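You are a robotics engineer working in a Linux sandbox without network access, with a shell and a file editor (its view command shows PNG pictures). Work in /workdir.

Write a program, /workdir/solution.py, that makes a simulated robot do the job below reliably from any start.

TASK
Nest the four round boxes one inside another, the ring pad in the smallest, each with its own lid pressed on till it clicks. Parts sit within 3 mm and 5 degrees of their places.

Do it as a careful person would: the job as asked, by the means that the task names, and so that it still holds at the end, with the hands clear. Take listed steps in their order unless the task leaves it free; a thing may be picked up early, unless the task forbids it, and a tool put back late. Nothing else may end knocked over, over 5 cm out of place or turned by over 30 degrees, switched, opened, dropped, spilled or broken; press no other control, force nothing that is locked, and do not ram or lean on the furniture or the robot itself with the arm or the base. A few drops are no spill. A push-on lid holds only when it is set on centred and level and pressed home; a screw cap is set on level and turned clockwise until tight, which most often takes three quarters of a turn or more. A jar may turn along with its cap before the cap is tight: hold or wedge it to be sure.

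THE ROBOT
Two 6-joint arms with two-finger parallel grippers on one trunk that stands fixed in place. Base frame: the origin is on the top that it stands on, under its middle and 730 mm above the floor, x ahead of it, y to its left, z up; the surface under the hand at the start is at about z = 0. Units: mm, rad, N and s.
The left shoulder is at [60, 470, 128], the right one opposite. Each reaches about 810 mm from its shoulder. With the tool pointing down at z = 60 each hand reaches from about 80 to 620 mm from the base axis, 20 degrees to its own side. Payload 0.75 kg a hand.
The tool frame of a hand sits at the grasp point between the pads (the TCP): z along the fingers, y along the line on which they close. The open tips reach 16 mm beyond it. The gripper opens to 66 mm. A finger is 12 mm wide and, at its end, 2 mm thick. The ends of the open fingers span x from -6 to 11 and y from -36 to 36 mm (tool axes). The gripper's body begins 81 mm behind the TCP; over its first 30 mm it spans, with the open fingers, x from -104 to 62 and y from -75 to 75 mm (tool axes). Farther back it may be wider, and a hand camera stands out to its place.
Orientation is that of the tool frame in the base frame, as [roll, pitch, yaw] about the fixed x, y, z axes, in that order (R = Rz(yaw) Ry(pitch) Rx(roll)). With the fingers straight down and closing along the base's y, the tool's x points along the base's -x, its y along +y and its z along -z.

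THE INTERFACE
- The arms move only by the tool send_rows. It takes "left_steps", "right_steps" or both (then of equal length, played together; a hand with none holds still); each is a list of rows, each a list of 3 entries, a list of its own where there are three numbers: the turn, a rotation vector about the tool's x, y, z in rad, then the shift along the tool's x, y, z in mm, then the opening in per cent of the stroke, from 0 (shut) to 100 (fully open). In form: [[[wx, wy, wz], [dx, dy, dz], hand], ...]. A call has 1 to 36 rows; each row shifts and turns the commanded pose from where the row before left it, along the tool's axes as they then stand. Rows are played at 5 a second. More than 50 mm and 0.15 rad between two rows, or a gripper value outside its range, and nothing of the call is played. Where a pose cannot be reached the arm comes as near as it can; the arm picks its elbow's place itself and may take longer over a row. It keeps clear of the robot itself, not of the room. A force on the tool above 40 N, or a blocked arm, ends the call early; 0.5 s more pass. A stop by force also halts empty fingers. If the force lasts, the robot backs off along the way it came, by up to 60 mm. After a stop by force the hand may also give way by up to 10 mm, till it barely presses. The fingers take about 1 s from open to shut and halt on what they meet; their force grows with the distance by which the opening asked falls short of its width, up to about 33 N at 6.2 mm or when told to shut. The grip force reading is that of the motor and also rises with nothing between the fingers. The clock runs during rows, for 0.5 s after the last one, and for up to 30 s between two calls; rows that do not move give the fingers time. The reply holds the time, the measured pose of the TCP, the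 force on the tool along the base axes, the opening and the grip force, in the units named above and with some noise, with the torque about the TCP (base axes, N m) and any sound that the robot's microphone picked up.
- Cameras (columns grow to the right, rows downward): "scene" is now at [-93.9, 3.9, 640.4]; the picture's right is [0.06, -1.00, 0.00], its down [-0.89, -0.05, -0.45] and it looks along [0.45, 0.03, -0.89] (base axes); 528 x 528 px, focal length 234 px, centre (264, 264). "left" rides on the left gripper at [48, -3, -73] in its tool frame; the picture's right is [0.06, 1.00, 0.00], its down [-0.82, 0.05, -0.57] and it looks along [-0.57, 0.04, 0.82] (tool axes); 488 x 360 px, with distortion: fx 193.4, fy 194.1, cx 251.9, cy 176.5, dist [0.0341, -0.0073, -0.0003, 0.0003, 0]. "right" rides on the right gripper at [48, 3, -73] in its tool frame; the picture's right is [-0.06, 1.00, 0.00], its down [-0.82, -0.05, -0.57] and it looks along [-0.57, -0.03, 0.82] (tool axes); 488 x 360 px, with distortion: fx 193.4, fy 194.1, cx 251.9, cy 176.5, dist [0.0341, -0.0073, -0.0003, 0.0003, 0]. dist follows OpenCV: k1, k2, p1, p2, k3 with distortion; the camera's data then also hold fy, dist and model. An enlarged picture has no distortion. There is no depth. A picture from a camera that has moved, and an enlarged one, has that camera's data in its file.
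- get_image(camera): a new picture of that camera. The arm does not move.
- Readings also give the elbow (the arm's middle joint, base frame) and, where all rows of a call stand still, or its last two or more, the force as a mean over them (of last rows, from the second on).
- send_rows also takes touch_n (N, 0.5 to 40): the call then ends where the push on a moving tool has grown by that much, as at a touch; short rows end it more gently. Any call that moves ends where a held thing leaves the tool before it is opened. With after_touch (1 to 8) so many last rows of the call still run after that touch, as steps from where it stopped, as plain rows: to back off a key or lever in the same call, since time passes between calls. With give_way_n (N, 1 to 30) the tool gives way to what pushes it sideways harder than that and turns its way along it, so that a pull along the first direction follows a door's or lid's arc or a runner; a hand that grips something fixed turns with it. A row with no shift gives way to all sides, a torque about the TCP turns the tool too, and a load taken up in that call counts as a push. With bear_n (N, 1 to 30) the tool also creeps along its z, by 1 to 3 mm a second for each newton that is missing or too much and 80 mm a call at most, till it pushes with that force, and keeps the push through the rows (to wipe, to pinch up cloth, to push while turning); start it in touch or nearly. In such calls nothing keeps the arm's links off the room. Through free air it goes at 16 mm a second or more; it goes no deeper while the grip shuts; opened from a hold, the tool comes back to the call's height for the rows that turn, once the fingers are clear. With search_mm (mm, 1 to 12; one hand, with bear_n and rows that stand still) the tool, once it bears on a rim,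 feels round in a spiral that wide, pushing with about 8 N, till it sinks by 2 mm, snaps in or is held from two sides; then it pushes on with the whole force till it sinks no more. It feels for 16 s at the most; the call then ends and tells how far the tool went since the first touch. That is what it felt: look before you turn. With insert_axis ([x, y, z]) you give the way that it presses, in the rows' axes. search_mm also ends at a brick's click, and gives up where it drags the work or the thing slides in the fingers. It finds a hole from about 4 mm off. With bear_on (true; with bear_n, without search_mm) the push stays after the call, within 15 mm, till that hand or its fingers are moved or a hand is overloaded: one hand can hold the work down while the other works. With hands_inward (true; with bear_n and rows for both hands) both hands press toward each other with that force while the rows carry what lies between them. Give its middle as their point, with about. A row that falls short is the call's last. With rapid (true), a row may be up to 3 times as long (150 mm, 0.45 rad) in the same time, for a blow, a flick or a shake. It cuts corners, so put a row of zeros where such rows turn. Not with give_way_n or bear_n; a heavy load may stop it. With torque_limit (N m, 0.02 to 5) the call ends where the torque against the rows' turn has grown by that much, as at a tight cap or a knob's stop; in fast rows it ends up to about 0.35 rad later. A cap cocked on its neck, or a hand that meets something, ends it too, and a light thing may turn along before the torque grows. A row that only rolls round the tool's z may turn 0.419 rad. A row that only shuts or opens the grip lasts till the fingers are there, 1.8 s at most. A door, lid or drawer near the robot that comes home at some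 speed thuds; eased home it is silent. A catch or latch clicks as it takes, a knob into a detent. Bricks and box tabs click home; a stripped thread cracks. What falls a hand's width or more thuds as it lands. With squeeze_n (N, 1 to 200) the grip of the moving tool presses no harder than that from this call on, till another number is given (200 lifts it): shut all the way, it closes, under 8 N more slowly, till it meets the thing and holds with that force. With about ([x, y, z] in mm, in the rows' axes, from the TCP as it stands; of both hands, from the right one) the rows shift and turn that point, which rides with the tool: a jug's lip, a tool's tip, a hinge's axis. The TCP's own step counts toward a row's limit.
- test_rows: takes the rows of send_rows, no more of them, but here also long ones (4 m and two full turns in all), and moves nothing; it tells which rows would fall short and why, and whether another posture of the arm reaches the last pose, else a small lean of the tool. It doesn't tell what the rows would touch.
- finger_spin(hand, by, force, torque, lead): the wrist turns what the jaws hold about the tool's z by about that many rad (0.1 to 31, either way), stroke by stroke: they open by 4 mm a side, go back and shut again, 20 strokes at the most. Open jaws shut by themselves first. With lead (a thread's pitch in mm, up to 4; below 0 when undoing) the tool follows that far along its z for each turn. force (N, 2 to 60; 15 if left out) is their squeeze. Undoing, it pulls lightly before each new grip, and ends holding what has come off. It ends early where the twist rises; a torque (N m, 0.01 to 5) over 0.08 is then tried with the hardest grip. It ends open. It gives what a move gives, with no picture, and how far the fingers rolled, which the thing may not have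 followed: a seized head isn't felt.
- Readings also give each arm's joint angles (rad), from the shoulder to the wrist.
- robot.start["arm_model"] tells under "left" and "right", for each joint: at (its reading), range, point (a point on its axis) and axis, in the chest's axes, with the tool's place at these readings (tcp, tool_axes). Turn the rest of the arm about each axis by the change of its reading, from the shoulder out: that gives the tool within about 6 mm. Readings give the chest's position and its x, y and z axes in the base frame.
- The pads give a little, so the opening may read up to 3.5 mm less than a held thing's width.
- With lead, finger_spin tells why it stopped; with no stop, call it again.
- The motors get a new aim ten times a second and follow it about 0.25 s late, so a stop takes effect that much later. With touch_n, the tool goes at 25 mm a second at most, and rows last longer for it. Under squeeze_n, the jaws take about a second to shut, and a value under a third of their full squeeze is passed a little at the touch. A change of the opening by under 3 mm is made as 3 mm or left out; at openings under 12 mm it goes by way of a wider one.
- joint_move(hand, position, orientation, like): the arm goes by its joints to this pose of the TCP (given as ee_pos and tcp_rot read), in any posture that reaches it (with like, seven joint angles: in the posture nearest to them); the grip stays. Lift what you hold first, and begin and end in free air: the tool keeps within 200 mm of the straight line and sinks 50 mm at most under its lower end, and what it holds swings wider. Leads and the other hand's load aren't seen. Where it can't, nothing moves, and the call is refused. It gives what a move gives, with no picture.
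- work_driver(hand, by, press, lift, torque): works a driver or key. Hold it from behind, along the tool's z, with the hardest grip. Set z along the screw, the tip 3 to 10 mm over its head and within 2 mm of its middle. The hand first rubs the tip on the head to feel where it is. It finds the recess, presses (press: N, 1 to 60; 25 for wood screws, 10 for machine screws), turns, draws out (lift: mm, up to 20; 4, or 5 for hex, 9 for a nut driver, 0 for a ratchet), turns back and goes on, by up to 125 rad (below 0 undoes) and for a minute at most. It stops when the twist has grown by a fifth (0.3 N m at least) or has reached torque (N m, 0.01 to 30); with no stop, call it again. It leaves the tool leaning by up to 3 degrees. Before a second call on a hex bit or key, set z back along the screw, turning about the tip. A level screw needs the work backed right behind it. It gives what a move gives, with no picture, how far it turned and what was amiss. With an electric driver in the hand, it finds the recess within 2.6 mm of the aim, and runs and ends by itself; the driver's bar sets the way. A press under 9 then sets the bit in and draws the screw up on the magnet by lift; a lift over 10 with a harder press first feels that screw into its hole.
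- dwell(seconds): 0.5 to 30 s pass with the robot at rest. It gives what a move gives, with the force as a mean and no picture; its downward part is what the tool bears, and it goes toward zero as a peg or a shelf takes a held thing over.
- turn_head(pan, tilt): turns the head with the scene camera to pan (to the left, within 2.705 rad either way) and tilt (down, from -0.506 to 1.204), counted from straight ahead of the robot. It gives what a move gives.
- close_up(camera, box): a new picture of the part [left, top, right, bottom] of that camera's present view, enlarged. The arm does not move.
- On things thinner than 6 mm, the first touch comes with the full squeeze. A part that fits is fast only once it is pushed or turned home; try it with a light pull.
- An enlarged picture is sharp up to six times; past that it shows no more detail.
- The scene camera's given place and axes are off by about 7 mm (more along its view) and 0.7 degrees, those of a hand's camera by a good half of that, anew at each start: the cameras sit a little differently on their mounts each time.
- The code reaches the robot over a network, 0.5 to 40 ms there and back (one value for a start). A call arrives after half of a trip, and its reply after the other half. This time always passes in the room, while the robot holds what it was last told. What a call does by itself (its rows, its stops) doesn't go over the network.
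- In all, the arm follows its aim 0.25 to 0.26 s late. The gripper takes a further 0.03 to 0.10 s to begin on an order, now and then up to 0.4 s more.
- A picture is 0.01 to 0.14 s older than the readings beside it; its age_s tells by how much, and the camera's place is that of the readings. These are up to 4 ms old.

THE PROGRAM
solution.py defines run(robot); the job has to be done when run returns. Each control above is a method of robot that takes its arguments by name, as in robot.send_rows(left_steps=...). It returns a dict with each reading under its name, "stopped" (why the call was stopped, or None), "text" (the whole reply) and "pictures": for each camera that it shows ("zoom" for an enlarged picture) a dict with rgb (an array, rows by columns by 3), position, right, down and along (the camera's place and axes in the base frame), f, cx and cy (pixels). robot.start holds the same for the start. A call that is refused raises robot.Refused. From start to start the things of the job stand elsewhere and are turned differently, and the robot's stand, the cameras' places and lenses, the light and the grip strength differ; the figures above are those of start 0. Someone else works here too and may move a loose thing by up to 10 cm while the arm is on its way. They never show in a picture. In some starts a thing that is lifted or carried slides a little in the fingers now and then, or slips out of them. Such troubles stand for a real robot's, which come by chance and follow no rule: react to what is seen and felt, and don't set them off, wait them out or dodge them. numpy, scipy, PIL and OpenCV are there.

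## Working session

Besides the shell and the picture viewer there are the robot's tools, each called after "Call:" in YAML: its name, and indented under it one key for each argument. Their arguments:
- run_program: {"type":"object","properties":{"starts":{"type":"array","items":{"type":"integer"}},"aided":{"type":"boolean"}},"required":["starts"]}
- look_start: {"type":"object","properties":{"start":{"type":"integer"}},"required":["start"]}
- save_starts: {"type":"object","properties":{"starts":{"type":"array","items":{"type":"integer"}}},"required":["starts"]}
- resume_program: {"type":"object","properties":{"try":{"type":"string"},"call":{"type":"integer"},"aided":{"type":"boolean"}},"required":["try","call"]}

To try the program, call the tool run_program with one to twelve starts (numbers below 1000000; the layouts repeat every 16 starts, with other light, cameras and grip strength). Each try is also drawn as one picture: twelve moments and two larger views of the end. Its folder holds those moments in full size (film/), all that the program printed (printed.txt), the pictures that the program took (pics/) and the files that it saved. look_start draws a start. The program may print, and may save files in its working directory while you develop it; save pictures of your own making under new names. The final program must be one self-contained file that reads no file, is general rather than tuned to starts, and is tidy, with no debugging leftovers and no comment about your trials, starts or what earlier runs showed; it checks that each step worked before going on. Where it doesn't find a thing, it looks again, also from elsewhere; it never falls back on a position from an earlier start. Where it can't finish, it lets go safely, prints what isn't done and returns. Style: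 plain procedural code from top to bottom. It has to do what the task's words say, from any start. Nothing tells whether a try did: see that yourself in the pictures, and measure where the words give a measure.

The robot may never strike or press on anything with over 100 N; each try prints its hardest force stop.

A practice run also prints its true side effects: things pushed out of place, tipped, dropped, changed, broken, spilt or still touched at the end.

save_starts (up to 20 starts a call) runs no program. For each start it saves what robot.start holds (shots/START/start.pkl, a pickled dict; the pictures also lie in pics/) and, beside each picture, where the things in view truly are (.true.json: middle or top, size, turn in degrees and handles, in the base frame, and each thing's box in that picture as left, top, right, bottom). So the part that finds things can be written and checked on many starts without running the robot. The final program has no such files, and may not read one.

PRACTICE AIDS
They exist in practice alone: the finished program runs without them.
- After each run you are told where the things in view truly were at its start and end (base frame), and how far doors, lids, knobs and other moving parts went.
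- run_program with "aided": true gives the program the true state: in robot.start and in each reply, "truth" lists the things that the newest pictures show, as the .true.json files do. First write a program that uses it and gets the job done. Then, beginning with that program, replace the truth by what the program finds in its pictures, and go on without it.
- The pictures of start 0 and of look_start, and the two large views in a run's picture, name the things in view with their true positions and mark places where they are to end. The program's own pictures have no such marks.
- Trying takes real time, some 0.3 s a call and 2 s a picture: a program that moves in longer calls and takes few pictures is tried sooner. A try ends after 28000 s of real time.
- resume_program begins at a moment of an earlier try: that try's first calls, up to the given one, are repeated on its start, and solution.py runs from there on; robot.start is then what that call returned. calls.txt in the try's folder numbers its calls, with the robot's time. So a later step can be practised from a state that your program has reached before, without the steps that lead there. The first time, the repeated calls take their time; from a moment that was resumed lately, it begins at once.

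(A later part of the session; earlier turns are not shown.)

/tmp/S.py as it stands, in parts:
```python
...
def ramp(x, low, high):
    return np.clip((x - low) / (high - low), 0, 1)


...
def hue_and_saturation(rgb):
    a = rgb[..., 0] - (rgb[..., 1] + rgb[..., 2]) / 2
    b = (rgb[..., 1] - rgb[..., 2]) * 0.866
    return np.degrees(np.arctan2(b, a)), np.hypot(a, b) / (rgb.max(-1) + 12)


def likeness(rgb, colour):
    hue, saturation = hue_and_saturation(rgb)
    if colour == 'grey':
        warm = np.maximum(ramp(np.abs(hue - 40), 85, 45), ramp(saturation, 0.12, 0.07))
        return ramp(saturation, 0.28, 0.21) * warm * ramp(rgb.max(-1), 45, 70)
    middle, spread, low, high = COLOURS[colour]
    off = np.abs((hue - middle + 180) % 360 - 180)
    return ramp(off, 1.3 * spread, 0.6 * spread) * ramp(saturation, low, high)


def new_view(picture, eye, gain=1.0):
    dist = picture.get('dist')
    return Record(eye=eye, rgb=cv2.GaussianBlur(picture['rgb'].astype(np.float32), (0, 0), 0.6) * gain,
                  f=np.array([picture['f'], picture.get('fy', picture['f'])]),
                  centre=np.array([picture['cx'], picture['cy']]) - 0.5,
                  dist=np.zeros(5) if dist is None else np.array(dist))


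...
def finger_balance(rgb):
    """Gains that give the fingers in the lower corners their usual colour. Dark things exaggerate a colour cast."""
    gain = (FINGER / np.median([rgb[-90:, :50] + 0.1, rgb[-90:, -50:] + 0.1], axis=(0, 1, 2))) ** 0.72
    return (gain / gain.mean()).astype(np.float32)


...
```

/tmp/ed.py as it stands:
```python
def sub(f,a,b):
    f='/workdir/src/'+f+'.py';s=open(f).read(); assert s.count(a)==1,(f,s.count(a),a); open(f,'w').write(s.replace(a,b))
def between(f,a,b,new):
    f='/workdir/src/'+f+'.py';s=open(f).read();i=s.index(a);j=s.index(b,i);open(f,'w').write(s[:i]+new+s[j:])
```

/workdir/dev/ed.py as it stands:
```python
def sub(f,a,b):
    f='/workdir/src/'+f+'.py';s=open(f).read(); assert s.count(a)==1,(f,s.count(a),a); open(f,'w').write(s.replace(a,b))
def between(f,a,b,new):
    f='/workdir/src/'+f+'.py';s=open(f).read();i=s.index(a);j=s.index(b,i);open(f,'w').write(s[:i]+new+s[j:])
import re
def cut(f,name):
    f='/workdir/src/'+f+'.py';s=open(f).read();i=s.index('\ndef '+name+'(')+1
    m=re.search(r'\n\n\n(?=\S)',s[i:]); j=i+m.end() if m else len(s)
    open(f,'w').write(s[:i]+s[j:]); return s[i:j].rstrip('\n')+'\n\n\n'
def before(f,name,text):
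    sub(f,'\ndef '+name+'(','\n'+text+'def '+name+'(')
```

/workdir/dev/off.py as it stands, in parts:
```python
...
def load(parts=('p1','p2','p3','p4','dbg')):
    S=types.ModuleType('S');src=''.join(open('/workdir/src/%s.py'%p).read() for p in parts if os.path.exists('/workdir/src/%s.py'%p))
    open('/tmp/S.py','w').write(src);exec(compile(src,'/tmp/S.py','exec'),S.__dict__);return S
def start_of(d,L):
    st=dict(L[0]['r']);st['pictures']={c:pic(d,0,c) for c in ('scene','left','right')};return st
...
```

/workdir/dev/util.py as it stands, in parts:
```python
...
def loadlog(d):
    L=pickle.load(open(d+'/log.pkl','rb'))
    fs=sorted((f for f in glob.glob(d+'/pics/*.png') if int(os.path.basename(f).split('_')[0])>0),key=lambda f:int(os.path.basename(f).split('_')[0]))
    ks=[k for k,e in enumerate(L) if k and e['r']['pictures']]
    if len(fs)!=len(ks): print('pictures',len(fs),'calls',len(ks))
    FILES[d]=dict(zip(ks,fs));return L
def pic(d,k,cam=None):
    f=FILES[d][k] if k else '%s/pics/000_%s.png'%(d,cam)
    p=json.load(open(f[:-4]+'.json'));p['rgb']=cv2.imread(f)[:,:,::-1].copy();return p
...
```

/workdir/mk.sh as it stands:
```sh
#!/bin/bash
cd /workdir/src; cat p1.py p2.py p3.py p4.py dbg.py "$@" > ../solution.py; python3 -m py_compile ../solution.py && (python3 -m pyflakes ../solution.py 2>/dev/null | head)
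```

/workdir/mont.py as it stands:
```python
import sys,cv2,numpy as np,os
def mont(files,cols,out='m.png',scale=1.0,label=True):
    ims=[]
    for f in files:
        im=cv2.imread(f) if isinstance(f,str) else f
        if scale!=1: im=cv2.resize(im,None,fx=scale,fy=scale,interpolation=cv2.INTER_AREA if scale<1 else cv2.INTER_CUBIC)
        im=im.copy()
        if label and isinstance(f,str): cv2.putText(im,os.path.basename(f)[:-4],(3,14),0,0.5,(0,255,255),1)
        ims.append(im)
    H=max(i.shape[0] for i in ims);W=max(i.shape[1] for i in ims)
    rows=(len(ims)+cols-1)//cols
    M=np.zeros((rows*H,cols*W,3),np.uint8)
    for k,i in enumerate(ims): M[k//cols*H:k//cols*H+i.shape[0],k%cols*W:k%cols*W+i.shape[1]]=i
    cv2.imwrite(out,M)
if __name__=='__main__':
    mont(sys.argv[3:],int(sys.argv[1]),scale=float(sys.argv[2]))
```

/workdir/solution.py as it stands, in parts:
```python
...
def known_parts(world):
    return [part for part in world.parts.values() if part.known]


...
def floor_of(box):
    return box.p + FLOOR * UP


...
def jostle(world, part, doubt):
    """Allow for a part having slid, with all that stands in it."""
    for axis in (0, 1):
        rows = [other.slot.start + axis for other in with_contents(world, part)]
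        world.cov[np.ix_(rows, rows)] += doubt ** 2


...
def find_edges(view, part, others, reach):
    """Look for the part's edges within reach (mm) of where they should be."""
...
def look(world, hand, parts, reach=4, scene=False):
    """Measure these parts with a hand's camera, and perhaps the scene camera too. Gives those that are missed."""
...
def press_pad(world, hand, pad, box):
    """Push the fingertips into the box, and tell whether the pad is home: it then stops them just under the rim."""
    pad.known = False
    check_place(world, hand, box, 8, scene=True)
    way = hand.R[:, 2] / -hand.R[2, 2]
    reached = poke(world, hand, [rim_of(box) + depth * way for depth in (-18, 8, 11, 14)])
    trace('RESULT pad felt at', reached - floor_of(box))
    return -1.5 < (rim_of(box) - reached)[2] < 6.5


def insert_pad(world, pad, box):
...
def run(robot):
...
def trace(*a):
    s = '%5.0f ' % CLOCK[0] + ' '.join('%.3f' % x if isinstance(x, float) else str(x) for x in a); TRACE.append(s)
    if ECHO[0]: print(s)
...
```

```bash
cd /workdir; python3 - <<'E'
import sys; sys.path.insert(0,'dev')
from ed import *
sub('p4',"""    trace('RESULT pad felt at', reached - floor_of(box))
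""","""    trace('RESULT pad felt at', reached - floor_of(box))
    jostle(world, box, 5)
    look(world, hand, [box], 14, True)
""")
E
cp solution.py /tmp/sol_before.py
python3 dev/replay.py 068_start934012 400 440 | cut -c1-160 | head -40; ls runs/068_start934012/pics | wc -l; ls runs/068_start934012/pics | tail -30 | head -12; cat dev/off.py
```

```text
Setback: the pink lid is not where it should be
Setback: the pink lid is not where it should be
Setback: the pink lid is not where it should be
  403    fit left f309 teb:182/188 pib:222/250 yel:164/166
  403    yellow lid 164/166 [298.55  15.35  50.19] axis [-0.  0.]
  403    pink box 222/250 [297.99  15.91  12.  ] axis [0. 0.]
  403 RESULT yellow lid [ 0.18 -0.39 -0.01] 0.000
  403    board [300.  10.   9.]
  403    fit scene f716 teb:167/173 pib:101/110 tel:156/172 pil:162/178 yel:108/110
  403    dz pink lid -2.433 0.106
  403 STEP the lid on the pink box 0
  403 PICK pink lid right lean 0.087 side 0 bearings 0.443 1.115 cost 0.991
  413    fit right f381 pil:29/77
  413    pink lid 29/77 [ 435.28 -290.75    6.64] axis [ 80. -69.]
  413     cand pink lid [ 390. -265.    9.] 0.369
  413     cand pink lid [ 435. -290.    9.] 0.293
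  413     cand pink lid [ 375. -300.    9.] 0.283
  413     cand pink lid [ 440. -245.    9.] 0.221
  413     cand pink lid [ 420. -335.    9.] 0.215
  413    fit right f193 pil:0/46
  413     way pink lid [ 390. -265.    9.] [0. 0.] 0/46 beyond -55.000 score 0.000
  413    fit right f193 pil:5/49
  413     way pink lid [ 397.19 -231.31    9.  ] [-0.  0.] 5/49 beyond -62.815 score 5.500
  413    fit right f193 pil:9/49
  413     way pink lid [ 411.6  -226.16    9.09] [-21.  61.] 9/49 beyond -48.402 score 7.650
  413    fit right f193 pil:33/71
  413     way pink lid [ 436.22 -290.78    8.96] [0. 0.] 33/71 beyond -23.784 score 36.300
  413    fit right f193 pil:33/71
  413     way pink lid [ 436.22 -290.78    8.96] [0. 0.] 33/71 beyond -23.784 score 36.300
  413    fit right f193 pil:33/72
  413     way pink lid [ 436.07 -290.8     8.61] [30.  6.] 33/72 beyond -23.926 score 28.050
  413    fit right f193 pil:2/22
  413     way pink lid [ 367.95 -305.3     9.  ] [-0. -0.] 2/22 beyond -14.703 score 2.200
  413    fit right f193 pil:2/22
  413     way pink lid [ 367.52 -303.36    9.  ] [-0. -0.] 2/22 beyond -16.644 score 2.200
  413    fit right f193 pil:2/22
  413     way pink lid [ 367.52 -303.33    8.99] [-0. -0.] 2/22 beyond -16.666 score 1.700
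  413    fit right f193 pil:4/79
  413     way pink lid [ 434.21 -241.54    9.  ] [-0. -0.] 4/79 beyond -25.791 score 4.400
  413    fit right f193 pil:3/64
310
330_zoom.json
330_zoom.png
331_zoom.json
331_zoom.png
333_zoom.json
333_zoom.png
336_zoom.json
336_zoom.png
337_right.json
337_right.png
341_zoom.json
341_zoom.png
"""offline helpers: load the program and feed it logged pictures"""
import sys,types,glob,os,pickle,json,cv2,numpy as np
sys.path.insert(0,'/workdir');sys.path.insert(0,'/workdir/dev')
from mont import mont
from util import loadlog,pic,tname
def load(parts=('p1','p2','p3','p4','dbg')):
    S=types.ModuleType('S');src=''.join(open('/workdir/src/%s.py'%p).read() for p in parts if os.path.exists('/workdir/src/%s.py'%p))
    open('/tmp/S.py','w').write(src);exec(compile(src,'/tmp/S.py','exec'),S.__dict__);return S
def start_of(d,L):
    st=dict(L[0]['r']);st['pictures']={c:pic(d,0,c) for c in ('scene','left','right')};return st
def overlay(S,world,view,found=(),step=None,k=1.5):
    im=np.clip(view.rgb,0,255);im=im*(1-.35*view.hidden[...,None])+view.hidden[...,None]*[40,0,0]
    im=cv2.resize(im.astype(np.uint8)[:,:,::-1],None,fx=k,fy=k,interpolation=cv2.INTER_CUBIC)
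    for p in S.known_parts(world):
        for x in S.project(view,S.outline(p,view.eye)[0]):
            if abs(x).max()<3000: cv2.circle(im,tuple(np.round((x+.5)*k-.5).astype(int)),0,(255,255,255),-1)
    for e in found:
        if e.view is view:
            for x,n,o,r in zip(e.pixels,e.normal,e.offset,e.offset-e.motion@step):
                cv2.circle(im,tuple(np.round((x+n*o+.5)*k-.5).astype(int)),1,(0,255,0) if abs(r)<.9 else (0,0,255),-1)
    return im
```

View /tmp/m.png

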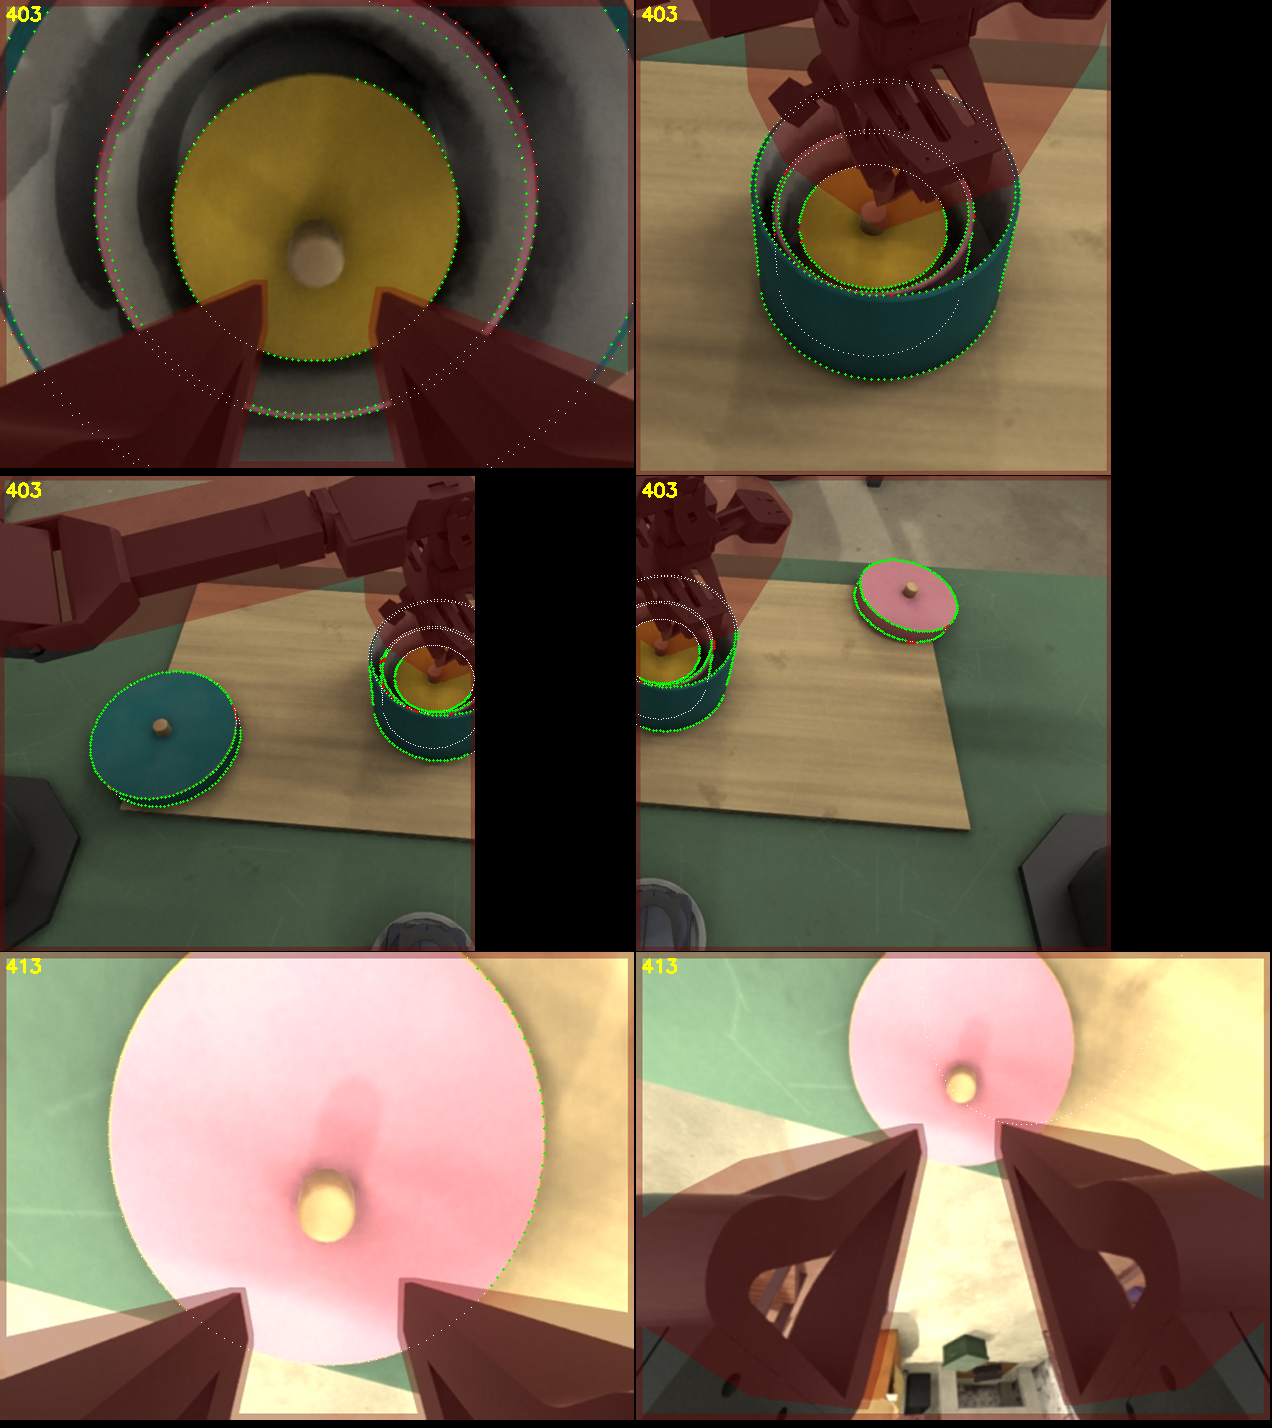

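```bash
cd /workdir; cat > /tmp/a.py <<'E'
import sys;sys.path.insert(0,'/workdir/dev')
from off import *
S=load()
d='/workdir/runs/068_start934012';L=loadlog(d)
for k,e in enumerate(L):
    if 412<e['r'].get('time',0)<414 and e['call'] in('close_up','get_image'):
        for c in e['r']['pictures']:
            im=pic(d,k,c)['rgb'];print(k,c,im.shape)
            if c=='zoom':
                for y in (20,100,200,280):
                    print(y,[tuple(int(v) for v in im[y,x]) for x in (60,100,150,250,350,400,450)])
print([l for l in open(d+'/printed.txt')][:3])
rows=[]
for f in sorted(glob.glob('/workdir/shots/*/start.pkl')):
    st=pickle.load(open(f,'rb'))
    for c in('scene','left','right'):
        im=st['pictures'][c]['rgb'];im=im[:180] if c!='scene' else im[180:400,100:430]
        rows.append((float((im[...,0]>=250).mean()),float((im.min(2)>=245).mean()),float(np.percentile(im[...,0],75)),f.split('/')[-2],c))
rows.sort(reverse=True)
print(len(rows));
for c in ('scene','left','right'):
    r=[x for x in rows if x[4]==c];print(c,[ (round(x[0],2),round(x[1],2),x[3]) for x in r[:16]])
for c in ('scene','left','right'):
    im=pic(d,0,c)['rgb'][:180];print(c,(im[...,0]>=250).mean(),(im.min(2)>=245).mean())
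E
python3 /tmp/a.py
```

```text
['Setback: the pink lid is not where it should be\n', 'Setback: the pink lid is not where it should be\n', 'Setback: the pink lid is not where it should be\n']
1248
scene [(0.05, 0.0, '61176'), (0.04, 0.0, '60061'), (0.04, 0.0, '61041'), (0.02, 0.0, '60043'), (0.02, 0.0, '61153'), (0.02, 0.0, '60058'), (0.02, 0.0, '60042'), (0.01, 0.0, '61108'), (0.01, 0.0, '61188'), (0.01, 0.0, '60059'), (0.01, 0.0, '61189'), (0.01, 0.0, '50017'), (0.01, 0.0, '50003'), (0.01, 0.0, '60060'), (0.01, 0.0, '61138'), (0.01, 0.0, '60046')]
left [(0.29, 0.04, '73004'), (0.11, 0.0, '61035'), (0.08, 0.0, '61041'), (0.06, 0.0, '60035'), (0.05, 0.0, '61114'), (0.05, 0.0, '61011'), (0.05, 0.0, '61030'), (0.04, 0.0, '61168'), (0.03, 0.0, '60129'), (0.03, 0.0, '61135'), (0.02, 0.0, '61156'), (0.02, 0.0, '26'), (0.02, 0.0, '35'), (0.02, 0.0, '60142'), (0.02, 0.0, '60075'), (0.02, 0.0, '60158')]
right [(0.22, 0.01, '61019'), (0.16, 0.0, '61171'), (0.15, 0.01, '60027'), (0.08, 0.0, '60010'), (0.07, 0.0, '60148'), (0.07, 0.0, '60102'), (0.06, 0.0, '60061'), (0.06, 0.0, '61114'), (0.06, 0.0, '61071'), (0.06, 0.0, '60094'), (0.06, 0.0, '60030'), (0.06, 0.0, '61170'), (0.05, 0.0, '61158'), (0.04, 0.0, '22'), (0.04, 0.0, '60047'), (0.04, 0.0, '60127')]
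scene 0.0 0.0
left 0.0 0.0
right 0.3081170309653916 0.023144353369763206
```

```bash
cd /workdir; cat > /tmp/a.py <<'E'
import sys;sys.path.insert(0,'/workdir/dev')
from off import *
S=load()
d='/workdir/runs/068_start934012';L=loadlog(d)
n=0
for k,e in enumerate(L):
    if 411<e['r'].get('time',0)<490 and e['call'] in('close_up','get_image'):
        for c in e['r']['pictures']:
            print(k,c,e['r']['time'],e['kw'] if 'kw' in e else '',end=' | ')
            im=pic(d,k,c)['rgb']
            if c=='zoom' and n==0:
                n=1
                print()
                for y in (20,100,200,280):
                    print(y,[tuple(int(v) for v in im[y,x]) for x in (60,100,150,200,350,400,450)])
E
python3 /tmp/a.py | cut -c1-900; cat dev/ed.py; cat src/dbg.py
```

```text
def sub(f,a,b):
    f='/workdir/src/'+f+'.py';s=open(f).read(); assert s.count(a)==1,(f,s.count(a),a); open(f,'w').write(s.replace(a,b))
def between(f,a,b,new):
    f='/workdir/src/'+f+'.py';s=open(f).read();i=s.index(a);j=s.index(b,i);open(f,'w').write(s[:i]+new+s[j:])
import re
def cut(f,name):
    f='/workdir/src/'+f+'.py';s=open(f).read();i=s.index('\ndef '+name+'(')+1
    m=re.search(r'\n\n\n(?=\S)',s[i:]); j=i+m.end() if m else len(s)
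    open(f,'w').write(s[:i]+s[j:]); return s[i:j].rstrip('\n')+'\n\n\n'
def before(f,name,text):
    sub(f,'\ndef '+name+'(','\n'+text+'def '+name+'(')
import pickle, time
np.set_printoptions(precision=2, suppress=True, linewidth=200)
TRACE = []; MOVES = []; CLOCK = [0]; DRAW = [None]; ECHO = [False]
def trace(*a):
    s = '%5.0f ' % CLOCK[0] + ' '.join('%.3f' % x if isinstance(x, float) else str(x) for x in a); TRACE.append(s)
    if ECHO[0]: print(s)
def trace_fit(world, views, parts, found, step):
    trace('   fit', views[0].eye.name, 'f%.0f' % views[0].f[0], ' '.join('%s:%d/%d' % (p.name[:2] + p.name.split()[1][0], p.met, p.expected) for p in parts if p.expected))
    if DRAW[0]: DRAW[0](world, views, parts, found, step)
def trace_move(world, hand, start, goal, way, command, learn):
    MOVES.append((hand.name, start, goal, way, command, hand.q.copy(), hand.friction.lag.copy(), hand.load is not None, weight_levers(hand, hand.q), learn))
    p, R = true_pose(hand, goal)[:2]
    trace('   move', hand.name[0], hand.p.round(1), 'short', (p - hand.p).round(1), ((goal - hand.q) * 1000).round(1), 'F', hand.force, 'st %.0f' % stretch(hand, p, R))
def logged(robot):
    log = []
    def add(name, kw, r):
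        q = {k: v for k, v in r.items() if k != 'pictures'}
        q['pictures'] = {c: {k: v for k, v in p.items() if k != 'rgb'} for c, p in r.get('pictures', {}).items()}
        log.append(dict(call=name, kw=kw, r=q, line=len(TRACE)))
        CLOCK[0] = r.get('time', CLOCK[0])
        if name != 'start':
            extra = [l for l in r.get('text', '').splitlines() if not l.startswith(('time', 'left', 'right', 'chest', 'head'))]
            if (extra and not q['pictures']) or r.get('stopped'): trace('   TEXT', len(log) - 1, r.get('stopped'), extra)
    def wrap(name):
        def f(**kw):
            r = getattr(robot, name)(**kw); add(name, kw, r); return r
        return f
    add('start', {}, robot.start)
    out = Record(start=robot.start, Refused=robot.Refused, log=log)
    for name in ('send_rows', 'test_rows', 'get_image', 'close_up', 'joint_move', 'dwell', 'turn_head'): setattr(out, name, wrap(name))
    return out
def checkpoint(world, name):
    robot = world.robot; world.robot = None; views = world.views; world.views = None
    start = {k: v for k, v in robot.start.items() if k != 'pictures'}
    start['pictures'] = {c: dict(p, rgb=p['rgb'].shape) for c, p in robot.start['pictures'].items()}
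    pickle.dump((world, start), open('cp_%s.pkl' % name, 'wb')); world.robot = robot; world.views = views
    trace('CHECKPOINT', name, 'call', len(robot.log) - 1)
def save_logs(robot):
    pickle.dump(robot.log, open('log.pkl', 'wb')); pickle.dump(MOVES, open('moves.pkl', 'wb')); open('trace.txt', 'w').write('\n'.join(TRACE) + '\n')
```

```bash
cd /workdir; ls runs/068_start934012 runs | grep -i '068\|log\|trace' ; cat dev/util.py | head -30; python3 - <<'E'
import sys;sys.path.insert(0,'/workdir/dev')
from off import *
d='/workdir/runs/068_start934012';L=loadlog(d)
print(len(L),[(k,e['call'],e['r'].get('time')) for k,e in enumerate(L)][-60:-50])
E
```

```text
068_start934012
068_start934015
runs/068_start934012:
log.pkl
trace.txt
import pickle,json,glob,cv2,numpy as np,os,sys
sys.path.insert(0,'/workdir')
from mont import mont
np.set_printoptions(precision=2,suppress=True,linewidth=200)
FILES={}
def loadlog(d):
    L=pickle.load(open(d+'/log.pkl','rb'))
    fs=sorted((f for f in glob.glob(d+'/pics/*.png') if int(os.path.basename(f).split('_')[0])>0),key=lambda f:int(os.path.basename(f).split('_')[0]))
    ks=[k for k,e in enumerate(L) if k and e['r']['pictures']]
    if len(fs)!=len(ks): print('pictures',len(fs),'calls',len(ks))
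    FILES[d]=dict(zip(ks,fs));return L
def pic(d,k,cam=None):
    f=FILES[d][k] if k else '%s/pics/000_%s.png'%(d,cam)
    p=json.load(open(f[:-4]+'.json'));p['rgb']=cv2.imread(f)[:,:,::-1].copy();return p
def tname(n): return 'grey pad' if 'pad' in n else n.replace(' round','')
def draw(view,found,k=2,V=None,parts=()):
    im=cv2.resize(np.clip(view.rgb,0,255).astype(np.uint8)[:,:,::-1],None,fx=k,fy=k,interpolation=cv2.INTER_CUBIC)
    for p in parts:
        for x in V.project(view,V.outline(p,view.eye)[0]):
            if abs(x).max()<3000: cv2.circle(im,tuple(np.round((x+.5)*k-.5).astype(int)),0,(255,255,255),-1)
    for e in found:
        if e.view is view:
            for x,n,o in zip(e.pixels,e.normal,e.offset):
                cv2.circle(im,tuple(np.round((x+n*o+.5)*k-.5).astype(int)),1,(0,255,0) if abs(o)<.7 else (0,0,255),-1)
    return im
323 [(263, 'send_rows', 413.1), (264, 'close_up', None), (265, 'get_image', None), (266, 'joint_move', 414.8), (267, 'send_rows', 418.8), (268, 'joint_move', 419.6), (269, 'close_up', None), (270, 'close_up', None), (271, 'send_rows', 423.9), (272, 'close_up', None)]
```

```bash
cd /workdir; python3 - <<'E'
import sys;sys.path.insert(0,'/workdir/dev')
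from off import *
d='/workdir/runs/068_start934012';L=loadlog(d)
im=pic(d,264)['rgb']
for y in (20,100,200,280):
    print(y,[tuple(int(v) for v in im[y,x]) for x in (60,100,150,200,350,400,450)])
print(im[100,78:96].tolist())
print(im[100,410:428].tolist())
S=load()
for k,e in enumerate(L[:12]):
    if e['call']=='close_up': print(k,e['kw'],S.finger_balance(S.new_view(pic(d,k),None).rgb))
E
```

```text
20 [(145, 181, 155), (137, 169, 145), (253, 232, 255), (255, 233, 254), (255, 206, 230), (216, 189, 146), (229, 199, 152)]
100 [(142, 176, 150), (255, 222, 247), (255, 220, 244), (255, 217, 242), (255, 197, 219), (255, 193, 218), (230, 200, 153)]
200 [(169, 208, 176), (255, 223, 251), (254, 207, 230), (254, 186, 206), (255, 171, 192), (255, 171, 191), (226, 197, 149)]
280 [(255, 255, 242), (254, 255, 238), (100, 82, 86), (255, 235, 255), (94, 80, 79), (89, 76, 66), (255, 255, 193)]
[[133, 163, 140], [132, 164, 140], [130, 160, 137], [130, 159, 136], [128, 157, 135], [129, 158, 135], [131, 158, 135], [131, 157, 132], [125, 143, 107], [193, 196, 143], [255, 246, 197], [253, 229, 213], [254, 221, 237], [255, 219, 244], [255, 220, 247], [255, 220, 248], [254, 220, 247], [255, 222, 249]]
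[[255, 192, 215], [254, 192, 212], [255, 197, 200], [249, 197, 171], [215, 177, 130], [161, 134, 89], [156, 134, 99], [156, 134, 103], [161, 139, 109], [163, 142, 110], [166, 144, 111], [171, 148, 114], [177, 154, 119], [179, 155, 119], [183, 159, 123], [187, 163, 126], [189, 165, 126], [195, 169, 130]]
3 {'camera': 'left', 'box': [150, 70, 350, 218]} [1.02 1.01 0.97]
6 {'camera': 'right', 'box': [150, 70, 350, 218]} [1.05 1.02 0.93]
7 {'camera': 'scene', 'box': [118, 190, 285, 357]} [1.04 1.   0.96]
8 {'camera': 'scene', 'box': [262, 198, 432, 368]} [1.02 1.04 0.94]
```

```bash
cd /workdir; python3 - <<'E'
import sys; sys.path.insert(0,'dev')
from ed import *
sub('p1',"""def likeness(rgb, colour):
    hue, saturation = hue_and_saturation(rgb)
""","""def likeness(rgb, colour):
    if colour == 'pink':
        # Bright light bleaches pink, as the camera cuts off its red. What is left of the tint tells how much.
        tint = np.minimum(rgb @ [1, -3, 2], 2 * (rgb[..., 0] - rgb[..., 1])).clip(0)
        rgb = rgb + (ramp(rgb[..., 1], 170, 220) * tint)[..., None] * [1.5, 0, 0]
    hue, saturation = hue_and_saturation(rgb)
""")
E
grep -n "likeness(" src/*.py; ./mk.sh; cat dev/replay.py >/dev/null; ls runs | grep -c . ; ls -d runs/*/log.pkl | sed 's/runs.//; s/_start.*//' | uniq -c | tail -20 | tr '\n' ' '
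```

```text
src/p1.py:300:def likeness(rgb, colour):
src/p1.py:478:    like = likeness(profile, part.colour)
src/p1.py:541:    wood = np.max([sample(likeness(view.rgb, 'wood') * (1 - view.hidden), project(view, grid)) for view in views], 0)
src/p1.py:566:    like, clear = likeness(view.rgb, part.colour), 1 - view.hidden
src/p1.py:649:    share = np.min([sample(likeness(view.rgb, lid.colour), project(view, spots[:, None] + 0.55 * lid.r * RING)).mean(1)
src/p3.py:188:    wood = [sample(likeness(view.rgb, 'wood').astype(np.float32) * (1 - view.hidden), project(view, rings))
344
     12 023       6 024       8 025      10 026      12 027      12 028      12 029       6 032      12 033      10 034      12 036      12 045      12 047       1 050      12 060       1 062       6 063       6 064      12 066       2 068 
```

```bash
cd /workdir; cat > dev/cmp_like.py <<'E'
"""cmp_like.py RUN... : replay tries and compare the edges found with the try's likeness and with the present one"""
from off import *
from multiprocessing import Pool
def one(d):
    N=load()
    src=open(d+'/solution.py').read()
    S=types.ModuleType('S');exec(compile(src,'S','exec'),S.__dict__)
    L=loadlog(d);k=[0]
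    class Done(BaseException): pass
    def call(name):
        def f(**kw):
            k[0]+=1
            if k[0]>=len(L) or L[k[0]]['call']!=name: raise Done
            e=L[k[0]];r=dict(e['r']);r['pictures']={c:pic(d,k[0],c) for c in e['r']['pictures']} if name in('get_image','close_up') else {}
            return r
        return f
    robot=types.SimpleNamespace(start=start_of(d,L),Refused=KeyError,**{n:call(n) for n in ('send_rows','test_rows','get_image','close_up','joint_move','dwell','turn_head')})
    out=[];old=S.likeness
    def draw(world,views,parts,found,step):
        for v in views:
            for p in parts:
                if p.colour=='pink' and p.met>=20:
                    res=[]
                    for like in (old,N.likeness):
                        S.likeness=like
                        for reach in (0,7):
                            e=S.find_edges(v,p,S.known_parts(world),reach)
                            res+=[0,0,0] if e is None else [int(np.sum(np.abs(e.offset)<e.tolerance)),len(e.offset),int(e.expected)]
                    S.likeness=old
                    if res[2]>=20: out.append((S.CLOCK[0],v.eye.name,p.name,*res))
    S.DRAW[0]=draw;S.save_logs=lambda r:None;S.checkpoint=lambda w,n:None;S.print=lambda *a:None
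    os.chdir('/tmp')
    try: S.run(robot)
    except Done: pass
    a=np.array([o[3:] for o in out]);gain=(a[:,6]-a[:,0])/a[:,2];g7=(a[:,9]-a[:,3])/a[:,2]
    return '%s n %d met %.3f -> %.3f wide %.3f -> %.3f worst %.2f %.2f %s best %.2f'%(d.split('/')[-1],len(a),a[:,0].sum()/a[:,2].sum(),a[:,6].sum()/a[:,8].sum(),a[:,3].sum()/a[:,5].sum(),a[:,9].sum()/a[:,11].sum(),gain.min(),g7.min(),out[g7.argmin()][:3],gain.max())
if __name__=='__main__':
    ds=[d for a in sys.argv[1:] for d in sorted(glob.glob('/workdir/runs/'+a+'*')) if os.path.exists(d+'/log.pkl')]
    cv2.setNumThreads(1)
    with Pool(int(os.cpu_count())) as P:
        for l in P.imap(one,ds): print(l,flush=True)
E
nproc; cd dev; export OMP_NUM_THREADS=1 OPENBLAS_NUM_THREADS=1; time timeout 560 python3 cmp_like.py 068 060 2>&1 | tail -20
```

```text
2
068_start934012 n 146 met 0.796 -> 0.811 wide 0.771 -> 0.784 worst -0.03 0.00 (6.8, 'scene', 'pink box') best 0.57
068_start934015 n 148 met 0.896 -> 0.896 wide 0.874 -> 0.874 worst 0.00 0.00 (6.5, 'scene', 'pink box') best 0.00
060_start40006 n 113 met 0.913 -> 0.913 wide 0.890 -> 0.890 worst 0.00 0.00 (6.8, 'scene', 'pink box') best 0.00
060_start61035 n 145 met 0.907 -> 0.907 wide 0.880 -> 0.880 worst -0.03 -0.08 (19.9, 'left', 'pink lid') best 0.00
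060_start61041 n 113 met 0.898 -> 0.900 wide 0.879 -> 0.881 worst -0.01 -0.02 (167.8, 'right', 'pink lid') best 0.27
060_start61062 n 100 met 0.910 -> 0.910 wide 0.887 -> 0.887 worst 0.00 0.00 (6.7, 'scene', 'pink box') best 0.00
060_start61095 n 129 met 0.900 -> 0.900 wide 0.873 -> 0.873 worst 0.00 0.00 (10.9, 'scene', 'pink box') best 0.00
060_start61111 n 127 met 0.890 -> 0.890 wide 0.865 -> 0.865 worst 0.00 -0.01 (299.9, 'scene', 'pink lid') best 0.01
060_start61138 n 111 met 0.901 -> 0.901 wide 0.876 -> 0.876 worst 0.00 0.00 (6.5, 'scene', 'pink box') best 0.00
060_start61159 n 125 met 0.892 -> 0.892 wide 0.863 -> 0.863 worst 0.00 0.00 (12.8, 'scene', 'pink box') best 0.00
060_start61173 n 110 met 0.918 -> 0.918 wide 0.896 -> 0.896 worst 0.00 0.00 (7.3, 'scene', 'pink box') best 0.00
060_start61176 n 103 met 0.874 -> 0.875 wide 0.855 -> 0.856 worst 0.00 0.00 (6.7, 'scene', 'pink box') best 0.01
060_start70005 n 102 met 0.914 -> 0.914 wide 0.892 -> 0.892 worst 0.00 0.00 (6.8, 'scene', 'pink box') best 0.00
060_start73004 n 106 met 0.868 -> 0.875 wide 0.840 -> 0.852 worst 0.00 0.00 (7.1, 'scene', 'pink box') best 0.17
real	4m37.371s
user	8m26.280s
sys	0m6.924s
```

```bash
cd /workdir; cat > dev/bright.py <<'E'
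"""bright.py RUN... : replay tries and count the edges found in hand pictures made brighter or darker"""
from off import *
from multiprocessing import Pool
LEVELS=(None,290,330,75)
def one(d):
    N=load()
    src=open(d+'/solution.py').read()
    S=types.ModuleType('S');exec(compile(src,'S','exec'),S.__dict__)
    L=loadlog(d);k=[0]
    class Done(BaseException): pass
    def call(name):
        def f(**kw):
            k[0]+=1
            if k[0]>=len(L) or L[k[0]]['call']!=name: raise Done
            e=L[k[0]];r=dict(e['r']);r['pictures']={c:pic(d,k[0],c) for c in e['r']['pictures']} if name in('get_image','close_up') else {}
            return r
        return f
    robot=types.SimpleNamespace(start=start_of(d,L),Refused=KeyError,**{n:call(n) for n in ('send_rows','test_rows','get_image','close_up','joint_move','dwell','turn_head')})
    nv=S.new_view
    def new_view(picture,eye,gain=1.0):
        v=nv(picture,eye,gain);v.picture=picture;v.gain=gain;return v
    S.new_view=new_view
    # wood brightness of each camera, from its first wide views
    wood={};out=[];S.likeness=S.likeness;old=S.likeness
    def draw(world,views,parts,found,step):
        for v in views:
            if v.eye.name=='scene': continue
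            if v.eye.name not in wood:
                m=(old(v.rgb,'wood')>.8)&(v.hidden<.1);m[200:]=0
                wood[v.eye.name]=np.percentile(v.picture['rgb'][...,0][m],80)
            if v.f[0]<200: continue
            for p in parts:
                own=[e for e in found if e.view is v and e.part is p]
                if own and own[0].expected>=60 and p.met>.5*p.expected:
                    res=[];S.likeness=N.likeness
                    for lv in LEVELS:
                        w=v
                        if lv:
                            q=dict(v.picture,rgb=(v.picture['rgb']*(lv/wood[v.eye.name])).clip(0,255).astype(np.uint8))
                            w=N.new_view(q,v.eye,v.gain);w.hidden=v.hidden
                        e=S.find_edges(w,p,S.known_parts(world),0)
                        res.append(np.sum(np.abs(e.offset)<e.tolerance)/max(e.expected,1))
                    S.likeness=old
                    out.append((d.split('/')[-1],S.CLOCK[0],v.eye.name,p.name,p.holder is not None,*res))
    S.DRAW[0]=draw;S.save_logs=lambda r:None;S.checkpoint=lambda w,n:None;S.print=lambda *a:None
    os.chdir('/tmp')
    try: S.run(robot)
    except Done: pass
    print(d.split('/')[-1],wood,flush=True)
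    return out
if __name__=='__main__':
    ds=[d for a in sys.argv[1:] for d in sorted(glob.glob('/workdir/runs/'+a+'*')) if os.path.exists(d+'/log.pkl')]
    cv2.setNumThreads(1)
    with Pool(2) as P: rows=sum(P.map(one,ds),[])
    pickle.dump(rows,open('/tmp/bright.pkl','wb'))
    for n in sorted({r[3] for r in rows}):
        a=np.array([r[5:] for r in rows if r[3]==n]);print('%-11s'%n,len(a),'median',np.median(a,0),'under .45',(a<.45).mean(0))
E
cd dev; export OMP_NUM_THREADS=1 OPENBLAS_NUM_THREADS=1; time timeout 560 python3 bright.py 066 2>&1 | tail -24
```

```text
066_start523008 {'left': np.float64(161.0), 'right': np.float64(203.0)}
066_start523010 {'left': np.float64(170.0), 'right': np.float64(186.0)}
066_start523009 {'left': np.float64(232.0), 'right': np.float64(218.0)}
066_start523011 {'left': np.float64(181.0), 'right': np.float64(185.0)}
066_start523012 {'left': np.float64(184.0), 'right': np.float64(173.0)}
066_start523014 {'left': np.float64(230.0), 'right': np.float64(210.0)}
066_start523013 {'left': np.float64(183.0), 'right': np.float64(184.0)}
066_start523015 {'left': np.float64(209.0), 'right': np.float64(234.0)}
066_start523016 {'left': np.float64(157.0), 'right': np.float64(196.0)}
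066_start523018 {'left': np.float64(171.0), 'right': np.float64(166.0)}
066_start523017 {'left': np.float64(176.0), 'right': np.float64(203.0)}
066_start523019 {'left': np.float64(178.0), 'right': np.float64(201.0)}
grey pad    73 median [0.96 0.96 0.96 0.3 ] under .45 [0.   0.   0.01 0.85]
pink box    181 median [0.9  0.9  0.89 0.9 ] under .45 [0.   0.   0.01 0.  ]
pink lid    73 median [0.99 0.99 0.95 1.  ] under .45 [0.   0.   0.07 0.  ]
purple box  65 median [0.99 0.99 0.99 0.99] under .45 [0. 0. 0. 0.]
purple lid  226 median [0.84 0.82 0.81 0.89] under .45 [0. 0. 0. 0.]
teal box    49 median [0.89 0.89 0.85 0.88] under .45 [0. 0. 0. 0.]
teal lid    14 median [1. 1. 1. 1.] under .45 [0. 0. 0. 0.]
yellow box  152 median [0.9  0.9  0.89 0.86] under .45 [0. 0. 0. 0.]
yellow lid  124 median [0.94 0.94 0.94 0.95] under .45 [0. 0. 0. 0.]
real	3m34.550s
user	6m14.707s
sys	0m5.476s
```

```bash
cd /workdir/dev; export OMP_NUM_THREADS=1 OPENBLAS_NUM_THREADS=1; sed -i 's/^LEVELS=.*/LEVELS=(None,130,115,100)/' bright.py; timeout 560 python3 bright.py 066 2>&1 | tail -9 | head -3
python3 - <<'E'
from off import *
S=load();rows=[]
for f in sorted(glob.glob('/workdir/shots/*/start.pkl')):
    st=pickle.load(open(f,'rb'))
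    for c in('left','right'):
        im=st['pictures'][c]['rgb'].astype(np.float32);m=S.likeness(im,'wood')>.8;m[200:]=0
        if m.sum()>3000: rows.append((float(np.percentile(im[...,0][m],80)),f.split('/')[-2],c))
rows.sort();print(len(rows),rows[:12],np.percentile([r[0] for r in rows],[1,5,25,50,75,95]))
E
```

```text
grey pad    73 median [0.96 0.93 0.89 0.76] under .45 [0.   0.   0.   0.04]
pink box    181 median [0.9 0.9 0.9 0.9] under .45 [0. 0. 0. 0.]
pink lid    73 median [0.99 1.   1.   1.  ] under .45 [0. 0. 0. 0.]
827 [(124.0, '60097', 'right'), (125.0, '60076', 'right'), (127.0, '60032', 'left'), (130.0, '61169', 'left'), (131.0, '61066', 'right'), (133.0, '60105', 'left'), (133.0, '60121', 'right'), (134.0, '61089', 'left'), (135.0, '17', 'left'), (135.0, '61166', 'right'), (137.0, '61097', 'left'), (138.0, '50001', 'left')] [135. 150. 168. 182. 197. 224.]
```

```bash
cd /workdir; ./mk.sh; diff -r src src_065
```

```text
diff -r src/p1.py src_065/p1.py
301,304d300
<     if colour == 'pink':
<         # Bright light bleaches pink, as the camera cuts off its red. What is left of the tint tells how much.
<         tint = np.minimum(rgb @ [1, -3, 2], 2 * (rgb[..., 0] - rgb[..., 1])).clip(0)
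<         rgb = rgb + (ramp(rgb[..., 1], 170, 220) * tint)[..., None] * [1.5, 0, 0]
diff -r src/p4.py src_065/p4.py
197,198d196
<     jostle(world, box, 5)
<     look(world, hand, [box], 14, True)
```

Call:
run_program:
  starts: [934012,934015,73004,61019,61171,60027,60097,60076,60032,61169]
  aided: true

```text
start 934012: the program ran to its end; ended at 514 s after 334 calls; force stops 0; side effects: none; picture: runs/069_start934012/film.png
truly, at the start (base frame, mm): pink round box middle [171.0, -289.0, 45.0], turned -91.0 degrees; yellow round box middle [438.0, 137.0, 34.0], turned -176.0 degrees; purple round box middle [155.0, -62.0, 22.0], turned -47.0 degrees; ring pad middle [170.0, 110.0, 20.0], turned -90.0 degrees; teal round lid middle [220.0, 304.0, 28.0], turned 39.0 degrees; pink round lid middle [430.0, -297.0, 24.0], turned 83.0 degrees; yellow round lid middle [450.0, 303.0, 23.0], turned 23.0 degrees; purple round lid middle [460.0, 38.0, 22.0], turned -144.0 degrees; teal round box middle [295.0, 5.0, 57.0], turned -90.0 degrees; round box board middle [295.0, 5.0, 5.0], turned 90.0 degrees
truly, at the end (base frame, mm): teal round lid middle [295.0, 6.0, 103.0], turned 21.0 degrees

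start 934015: the program ran to its end; ended at 527 s after 334 calls; force stops 0; side effects: none; picture: runs/069_start934015/film.png
truly, at the start (base frame, mm): pink round box middle [182.0, -294.0, 45.0], turned -43.0 degrees; yellow round box middle [510.0, 117.0, 33.0], turned 24.0 degrees; purple round box middle [216.0, -152.0, 22.0], turned 16.0 degrees; ring pad middle [249.0, 67.0, 20.0], turned 167.0 degrees; teal round lid middle [283.0, 190.0, 28.0], turned -90.0 degrees; pink round lid middle [400.0, -295.0, 26.0], turned -5.0 degrees; yellow round lid middle [445.0, 230.0, 25.0], turned -90.0 degrees; purple round lid middle [480.0, -127.0, 23.0], turned -44.0 degrees; teal round box middle [345.0, -45.0, 57.0], turned -90.0 degrees; round box board middle [345.0, -45.0, 5.0], turned 90.0 degrees
truly, at the end (base frame, mm): teal round lid middle [345.0, -45.0, 103.0], turned -100.0 degrees; teal round box middle [345.0, -45.0, 57.0], turned -90.0 degrees; round box board middle [345.0, -45.0, 5.0], turned 90.0 degrees

start 73004: the program ran to its end; ended at 508 s after 338 calls; force stops 0; side effects: none; picture: runs/069_start73004/film.png
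truly, at the start (base frame, mm): pink round box middle [171.0, -289.0, 45.0], turned -91.0 degrees; yellow round box middle [438.0, 137.0, 34.0], turned -176.0 degrees; purple round box middle [155.0, -62.0, 22.0], turned -47.0 degrees; ring pad middle [170.0, 110.0, 20.0], turned -90.0 degrees; teal round lid middle [220.0, 304.0, 28.0], turned 39.0 degrees; pink round lid middle [430.0, -297.0, 24.0], turned 83.0 degrees; yellow round lid middle [450.0, 303.0, 23.0], turned 23.0 degrees; purple round lid middle [460.0, 38.0, 22.0], turned -144.0 degrees; teal round box middle [295.0, 5.0, 57.0], turned -90.0 degrees; round box board middle [295.0, 5.0, 5.0], turned 90.0 degrees
truly, at the end (base frame, mm): teal round lid middle [295.0, 5.0, 103.0], turned 21.0 degrees

start 61019: the program ran to its end; ended at 533 s after 341 calls; force stops 0; side effects: none; picture: runs/069_start61019/film.png
truly, at the start (base frame, mm): pink round box middle [213.0, -243.0, 45.0], turned -172.0 degrees; yellow round box middle [471.0, 153.0, 34.0], turned -4.0 degrees; purple round box middle [201.0, -62.0, 22.0], turned -113.0 degrees; ring pad middle [205.0, 10.0, 20.0], turned 138.0 degrees; teal round lid middle [268.0, 142.0, 28.0], turned -173.0 degrees; pink round lid middle [415.0, -232.0, 26.0], turned 21.0 degrees; yellow round lid middle [432.0, 289.0, 24.0], turned 4.0 degrees; purple round lid middle [497.0, -91.0, 23.0], turned 58.0 degrees; teal round box middle [345.0, -45.0, 57.0], turned -90.0 degrees; round box board middle [345.0, -45.0, 5.0], turned 90.0 degrees
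truly, at the end (base frame, mm): teal round lid middle [345.0, -44.0, 103.0], turned -177.0 degrees; teal round box middle [345.0, -44.0, 57.0], turned -90.0 degrees; round box board middle [345.0, -45.0, 5.0], turned 90.0 degrees

start 61171: the program ran to its end; ended at 508 s after 327 calls; force stops 0; side effects: none; picture: runs/069_start61171/film.png
truly, at the start (base frame, mm): pink round box middle [136.0, -297.0, 45.0], turned 104.0 degrees; yellow round box middle [459.0, 117.0, 33.0], turned 103.0 degrees; purple round box middle [196.0, -159.0, 22.0], turned -119.0 degrees; ring pad middle [183.0, 91.0, 20.0], turned 167.0 degrees; teal round lid middle [233.0, 240.0, 28.0], turned -90.0 degrees; pink round lid middle [400.0, -288.0, 26.0], turned 35.0 degrees; yellow round lid middle [429.0, 346.0, 21.0], turned 129.0 degrees; purple round lid middle [432.0, 8.0, 23.0], turned 28.0 degrees; teal round box middle [295.0, 5.0, 57.0], turned -90.0 degrees; round box board middle [295.0, 5.0, 5.0], turned 90.0 degrees
truly, at the end (base frame, mm): teal round lid middle [295.0, 5.0, 103.0], turned -100.0 degrees

start 60027: the program ran to its end; ended at 556 s after 359 calls; force stops 0; side effects: none; picture: runs/069_start60027/film.png
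truly, at the start (base frame, mm): pink round box middle [213.0, -243.0, 45.0], turned -172.0 degrees; yellow round box middle [471.0, 153.0, 34.0], turned -4.0 degrees; purple round box middle [201.0, -62.0, 22.0], turned -113.0 degrees; ring pad middle [205.0, 10.0, 20.0], turned 138.0 degrees; teal round lid middle [268.0, 142.0, 28.0], turned -173.0 degrees; pink round lid middle [415.0, -232.0, 26.0], turned 21.0 degrees; yellow round lid middle [432.0, 289.0, 24.0], turned 4.0 degrees; purple round lid middle [497.0, -91.0, 23.0], turned 58.0 degrees; teal round box middle [345.0, -45.0, 57.0], turned -90.0 degrees; round box board middle [345.0, -45.0, 5.0], turned 90.0 degrees
truly, at the end (base frame, mm): teal round lid middle [346.0, -44.0, 103.0], turned -176.0 degrees; teal round box middle [346.0, -44.0, 57.0], turned -91.0 degrees; round box board middle [345.0, -45.0, 5.0], turned 90.0 degrees
Setback: the yellow lid is not where it should be

start 60097: the program ran to its end; ended at 513 s after 337 calls; force stops 0; side effects: none; picture: runs/069_start60097/film.png
truly, at the start (base frame, mm): pink round box middle [147.0, -266.0, 45.0], turned -121.0 degrees; yellow round box middle [440.0, 147.0, 34.0], turned 15.0 degrees; purple round box middle [143.0, -8.0, 22.0], turned -97.0 degrees; ring pad middle [169.0, 77.0, 20.0], turned 113.0 degrees; teal round lid middle [223.0, 299.0, 28.0], turned 69.0 degrees; pink round lid middle [393.0, -229.0, 26.0], turned 81.0 degrees; yellow round lid middle [412.0, 284.0, 25.0], turned 29.0 degrees; purple round lid middle [446.0, -8.0, 23.0], turned 94.0 degrees; teal round box middle [295.0, 5.0, 57.0], turned -90.0 degrees; round box board middle [295.0, 5.0, 5.0], turned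 90.0 degrees
truly, at the end (base frame, mm): teal round lid middle [295.0, 5.0, 103.0], turned 52.0 degrees

start 60076: the program ran to its end; ended at 557 s after 365 calls; force stops 0; side effects: none; picture: runs/069_start60076/film.png
truly, at the start (base frame, mm): pink round box middle [171.0, -289.0, 45.0], turned -91.0 degrees; yellow round box middle [438.0, 137.0, 34.0], turned -176.0 degrees; purple round box middle [155.0, -62.0, 22.0], turned -47.0 degrees; ring pad middle [170.0, 110.0, 20.0], turned -90.0 degrees; teal round lid middle [220.0, 304.0, 28.0], turned 39.0 degrees; pink round lid middle [430.0, -297.0, 24.0], turned 83.0 degrees; yellow round lid middle [450.0, 303.0, 23.0], turned 23.0 degrees; purple round lid middle [460.0, 38.0, 22.0], turned -144.0 degrees; teal round box middle [295.0, 5.0, 57.0], turned -90.0 degrees; round box board middle [295.0, 5.0, 5.0], turned 90.0 degrees
truly, at the end (base frame, mm): teal round lid middle [294.0, 4.0, 103.0], turned 22.0 degrees

start 60032: the program ran to its end; ended at 484 s after 322 calls; force stops 0; side effects: none; picture: runs/069_start60032/film.png
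truly, at the start (base frame, mm): pink round box middle [151.0, -274.0, 45.0], turned 16.0 degrees; yellow round box middle [401.0, 136.0, 34.0], turned -106.0 degrees; purple round box middle [118.0, -97.0, 22.0], turned 144.0 degrees; ring pad middle [100.0, -25.0, 20.0], turned -48.0 degrees; teal round lid middle [177.0, 292.0, 28.0], turned -169.0 degrees; pink round lid middle [354.0, -170.0, 26.0], turned 98.0 degrees; yellow round lid middle [348.0, 330.0, 25.0], turned 98.0 degrees; purple round lid middle [402.0, 10.0, 23.0], turned -98.0 degrees; teal round box middle [245.0, 5.0, 57.0], turned -90.0 degrees; round box board middle [245.0, 5.0, 5.0], turned 90.0 degrees
truly, at the end (base frame, mm): teal round lid middle [245.0, 6.0, 103.0], turned 178.0 degrees

start 61169: the program ran to its end; ended at 462 s after 309 calls; force stops 0; side effects: none; picture: runs/069_start61169/film.png
truly, at the start (base frame, mm): pink round box middle [147.0, -266.0, 45.0], turned -121.0 degrees; yellow round box middle [440.0, 147.0, 34.0], turned 15.0 degrees; purple round box middle [143.0, -8.0, 22.0], turned -97.0 degrees; ring pad middle [169.0, 77.0, 20.0], turned 113.0 degrees; teal round lid middle [223.0, 299.0, 28.0], turned 69.0 degrees; pink round lid middle [393.0, -229.0, 26.0], turned 81.0 degrees; yellow round lid middle [412.0, 284.0, 25.0], turned 29.0 degrees; purple round lid middle [446.0, -8.0, 23.0], turned 94.0 degrees; teal round box middle [295.0, 5.0, 57.0], turned -90.0 degrees; round box board middle [295.0, 5.0, 5.0], turned 90.0 degrees
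truly, at the end (base frame, mm): teal round lid middle [294.0, 6.0, 103.0], turned 52.0 degrees
```

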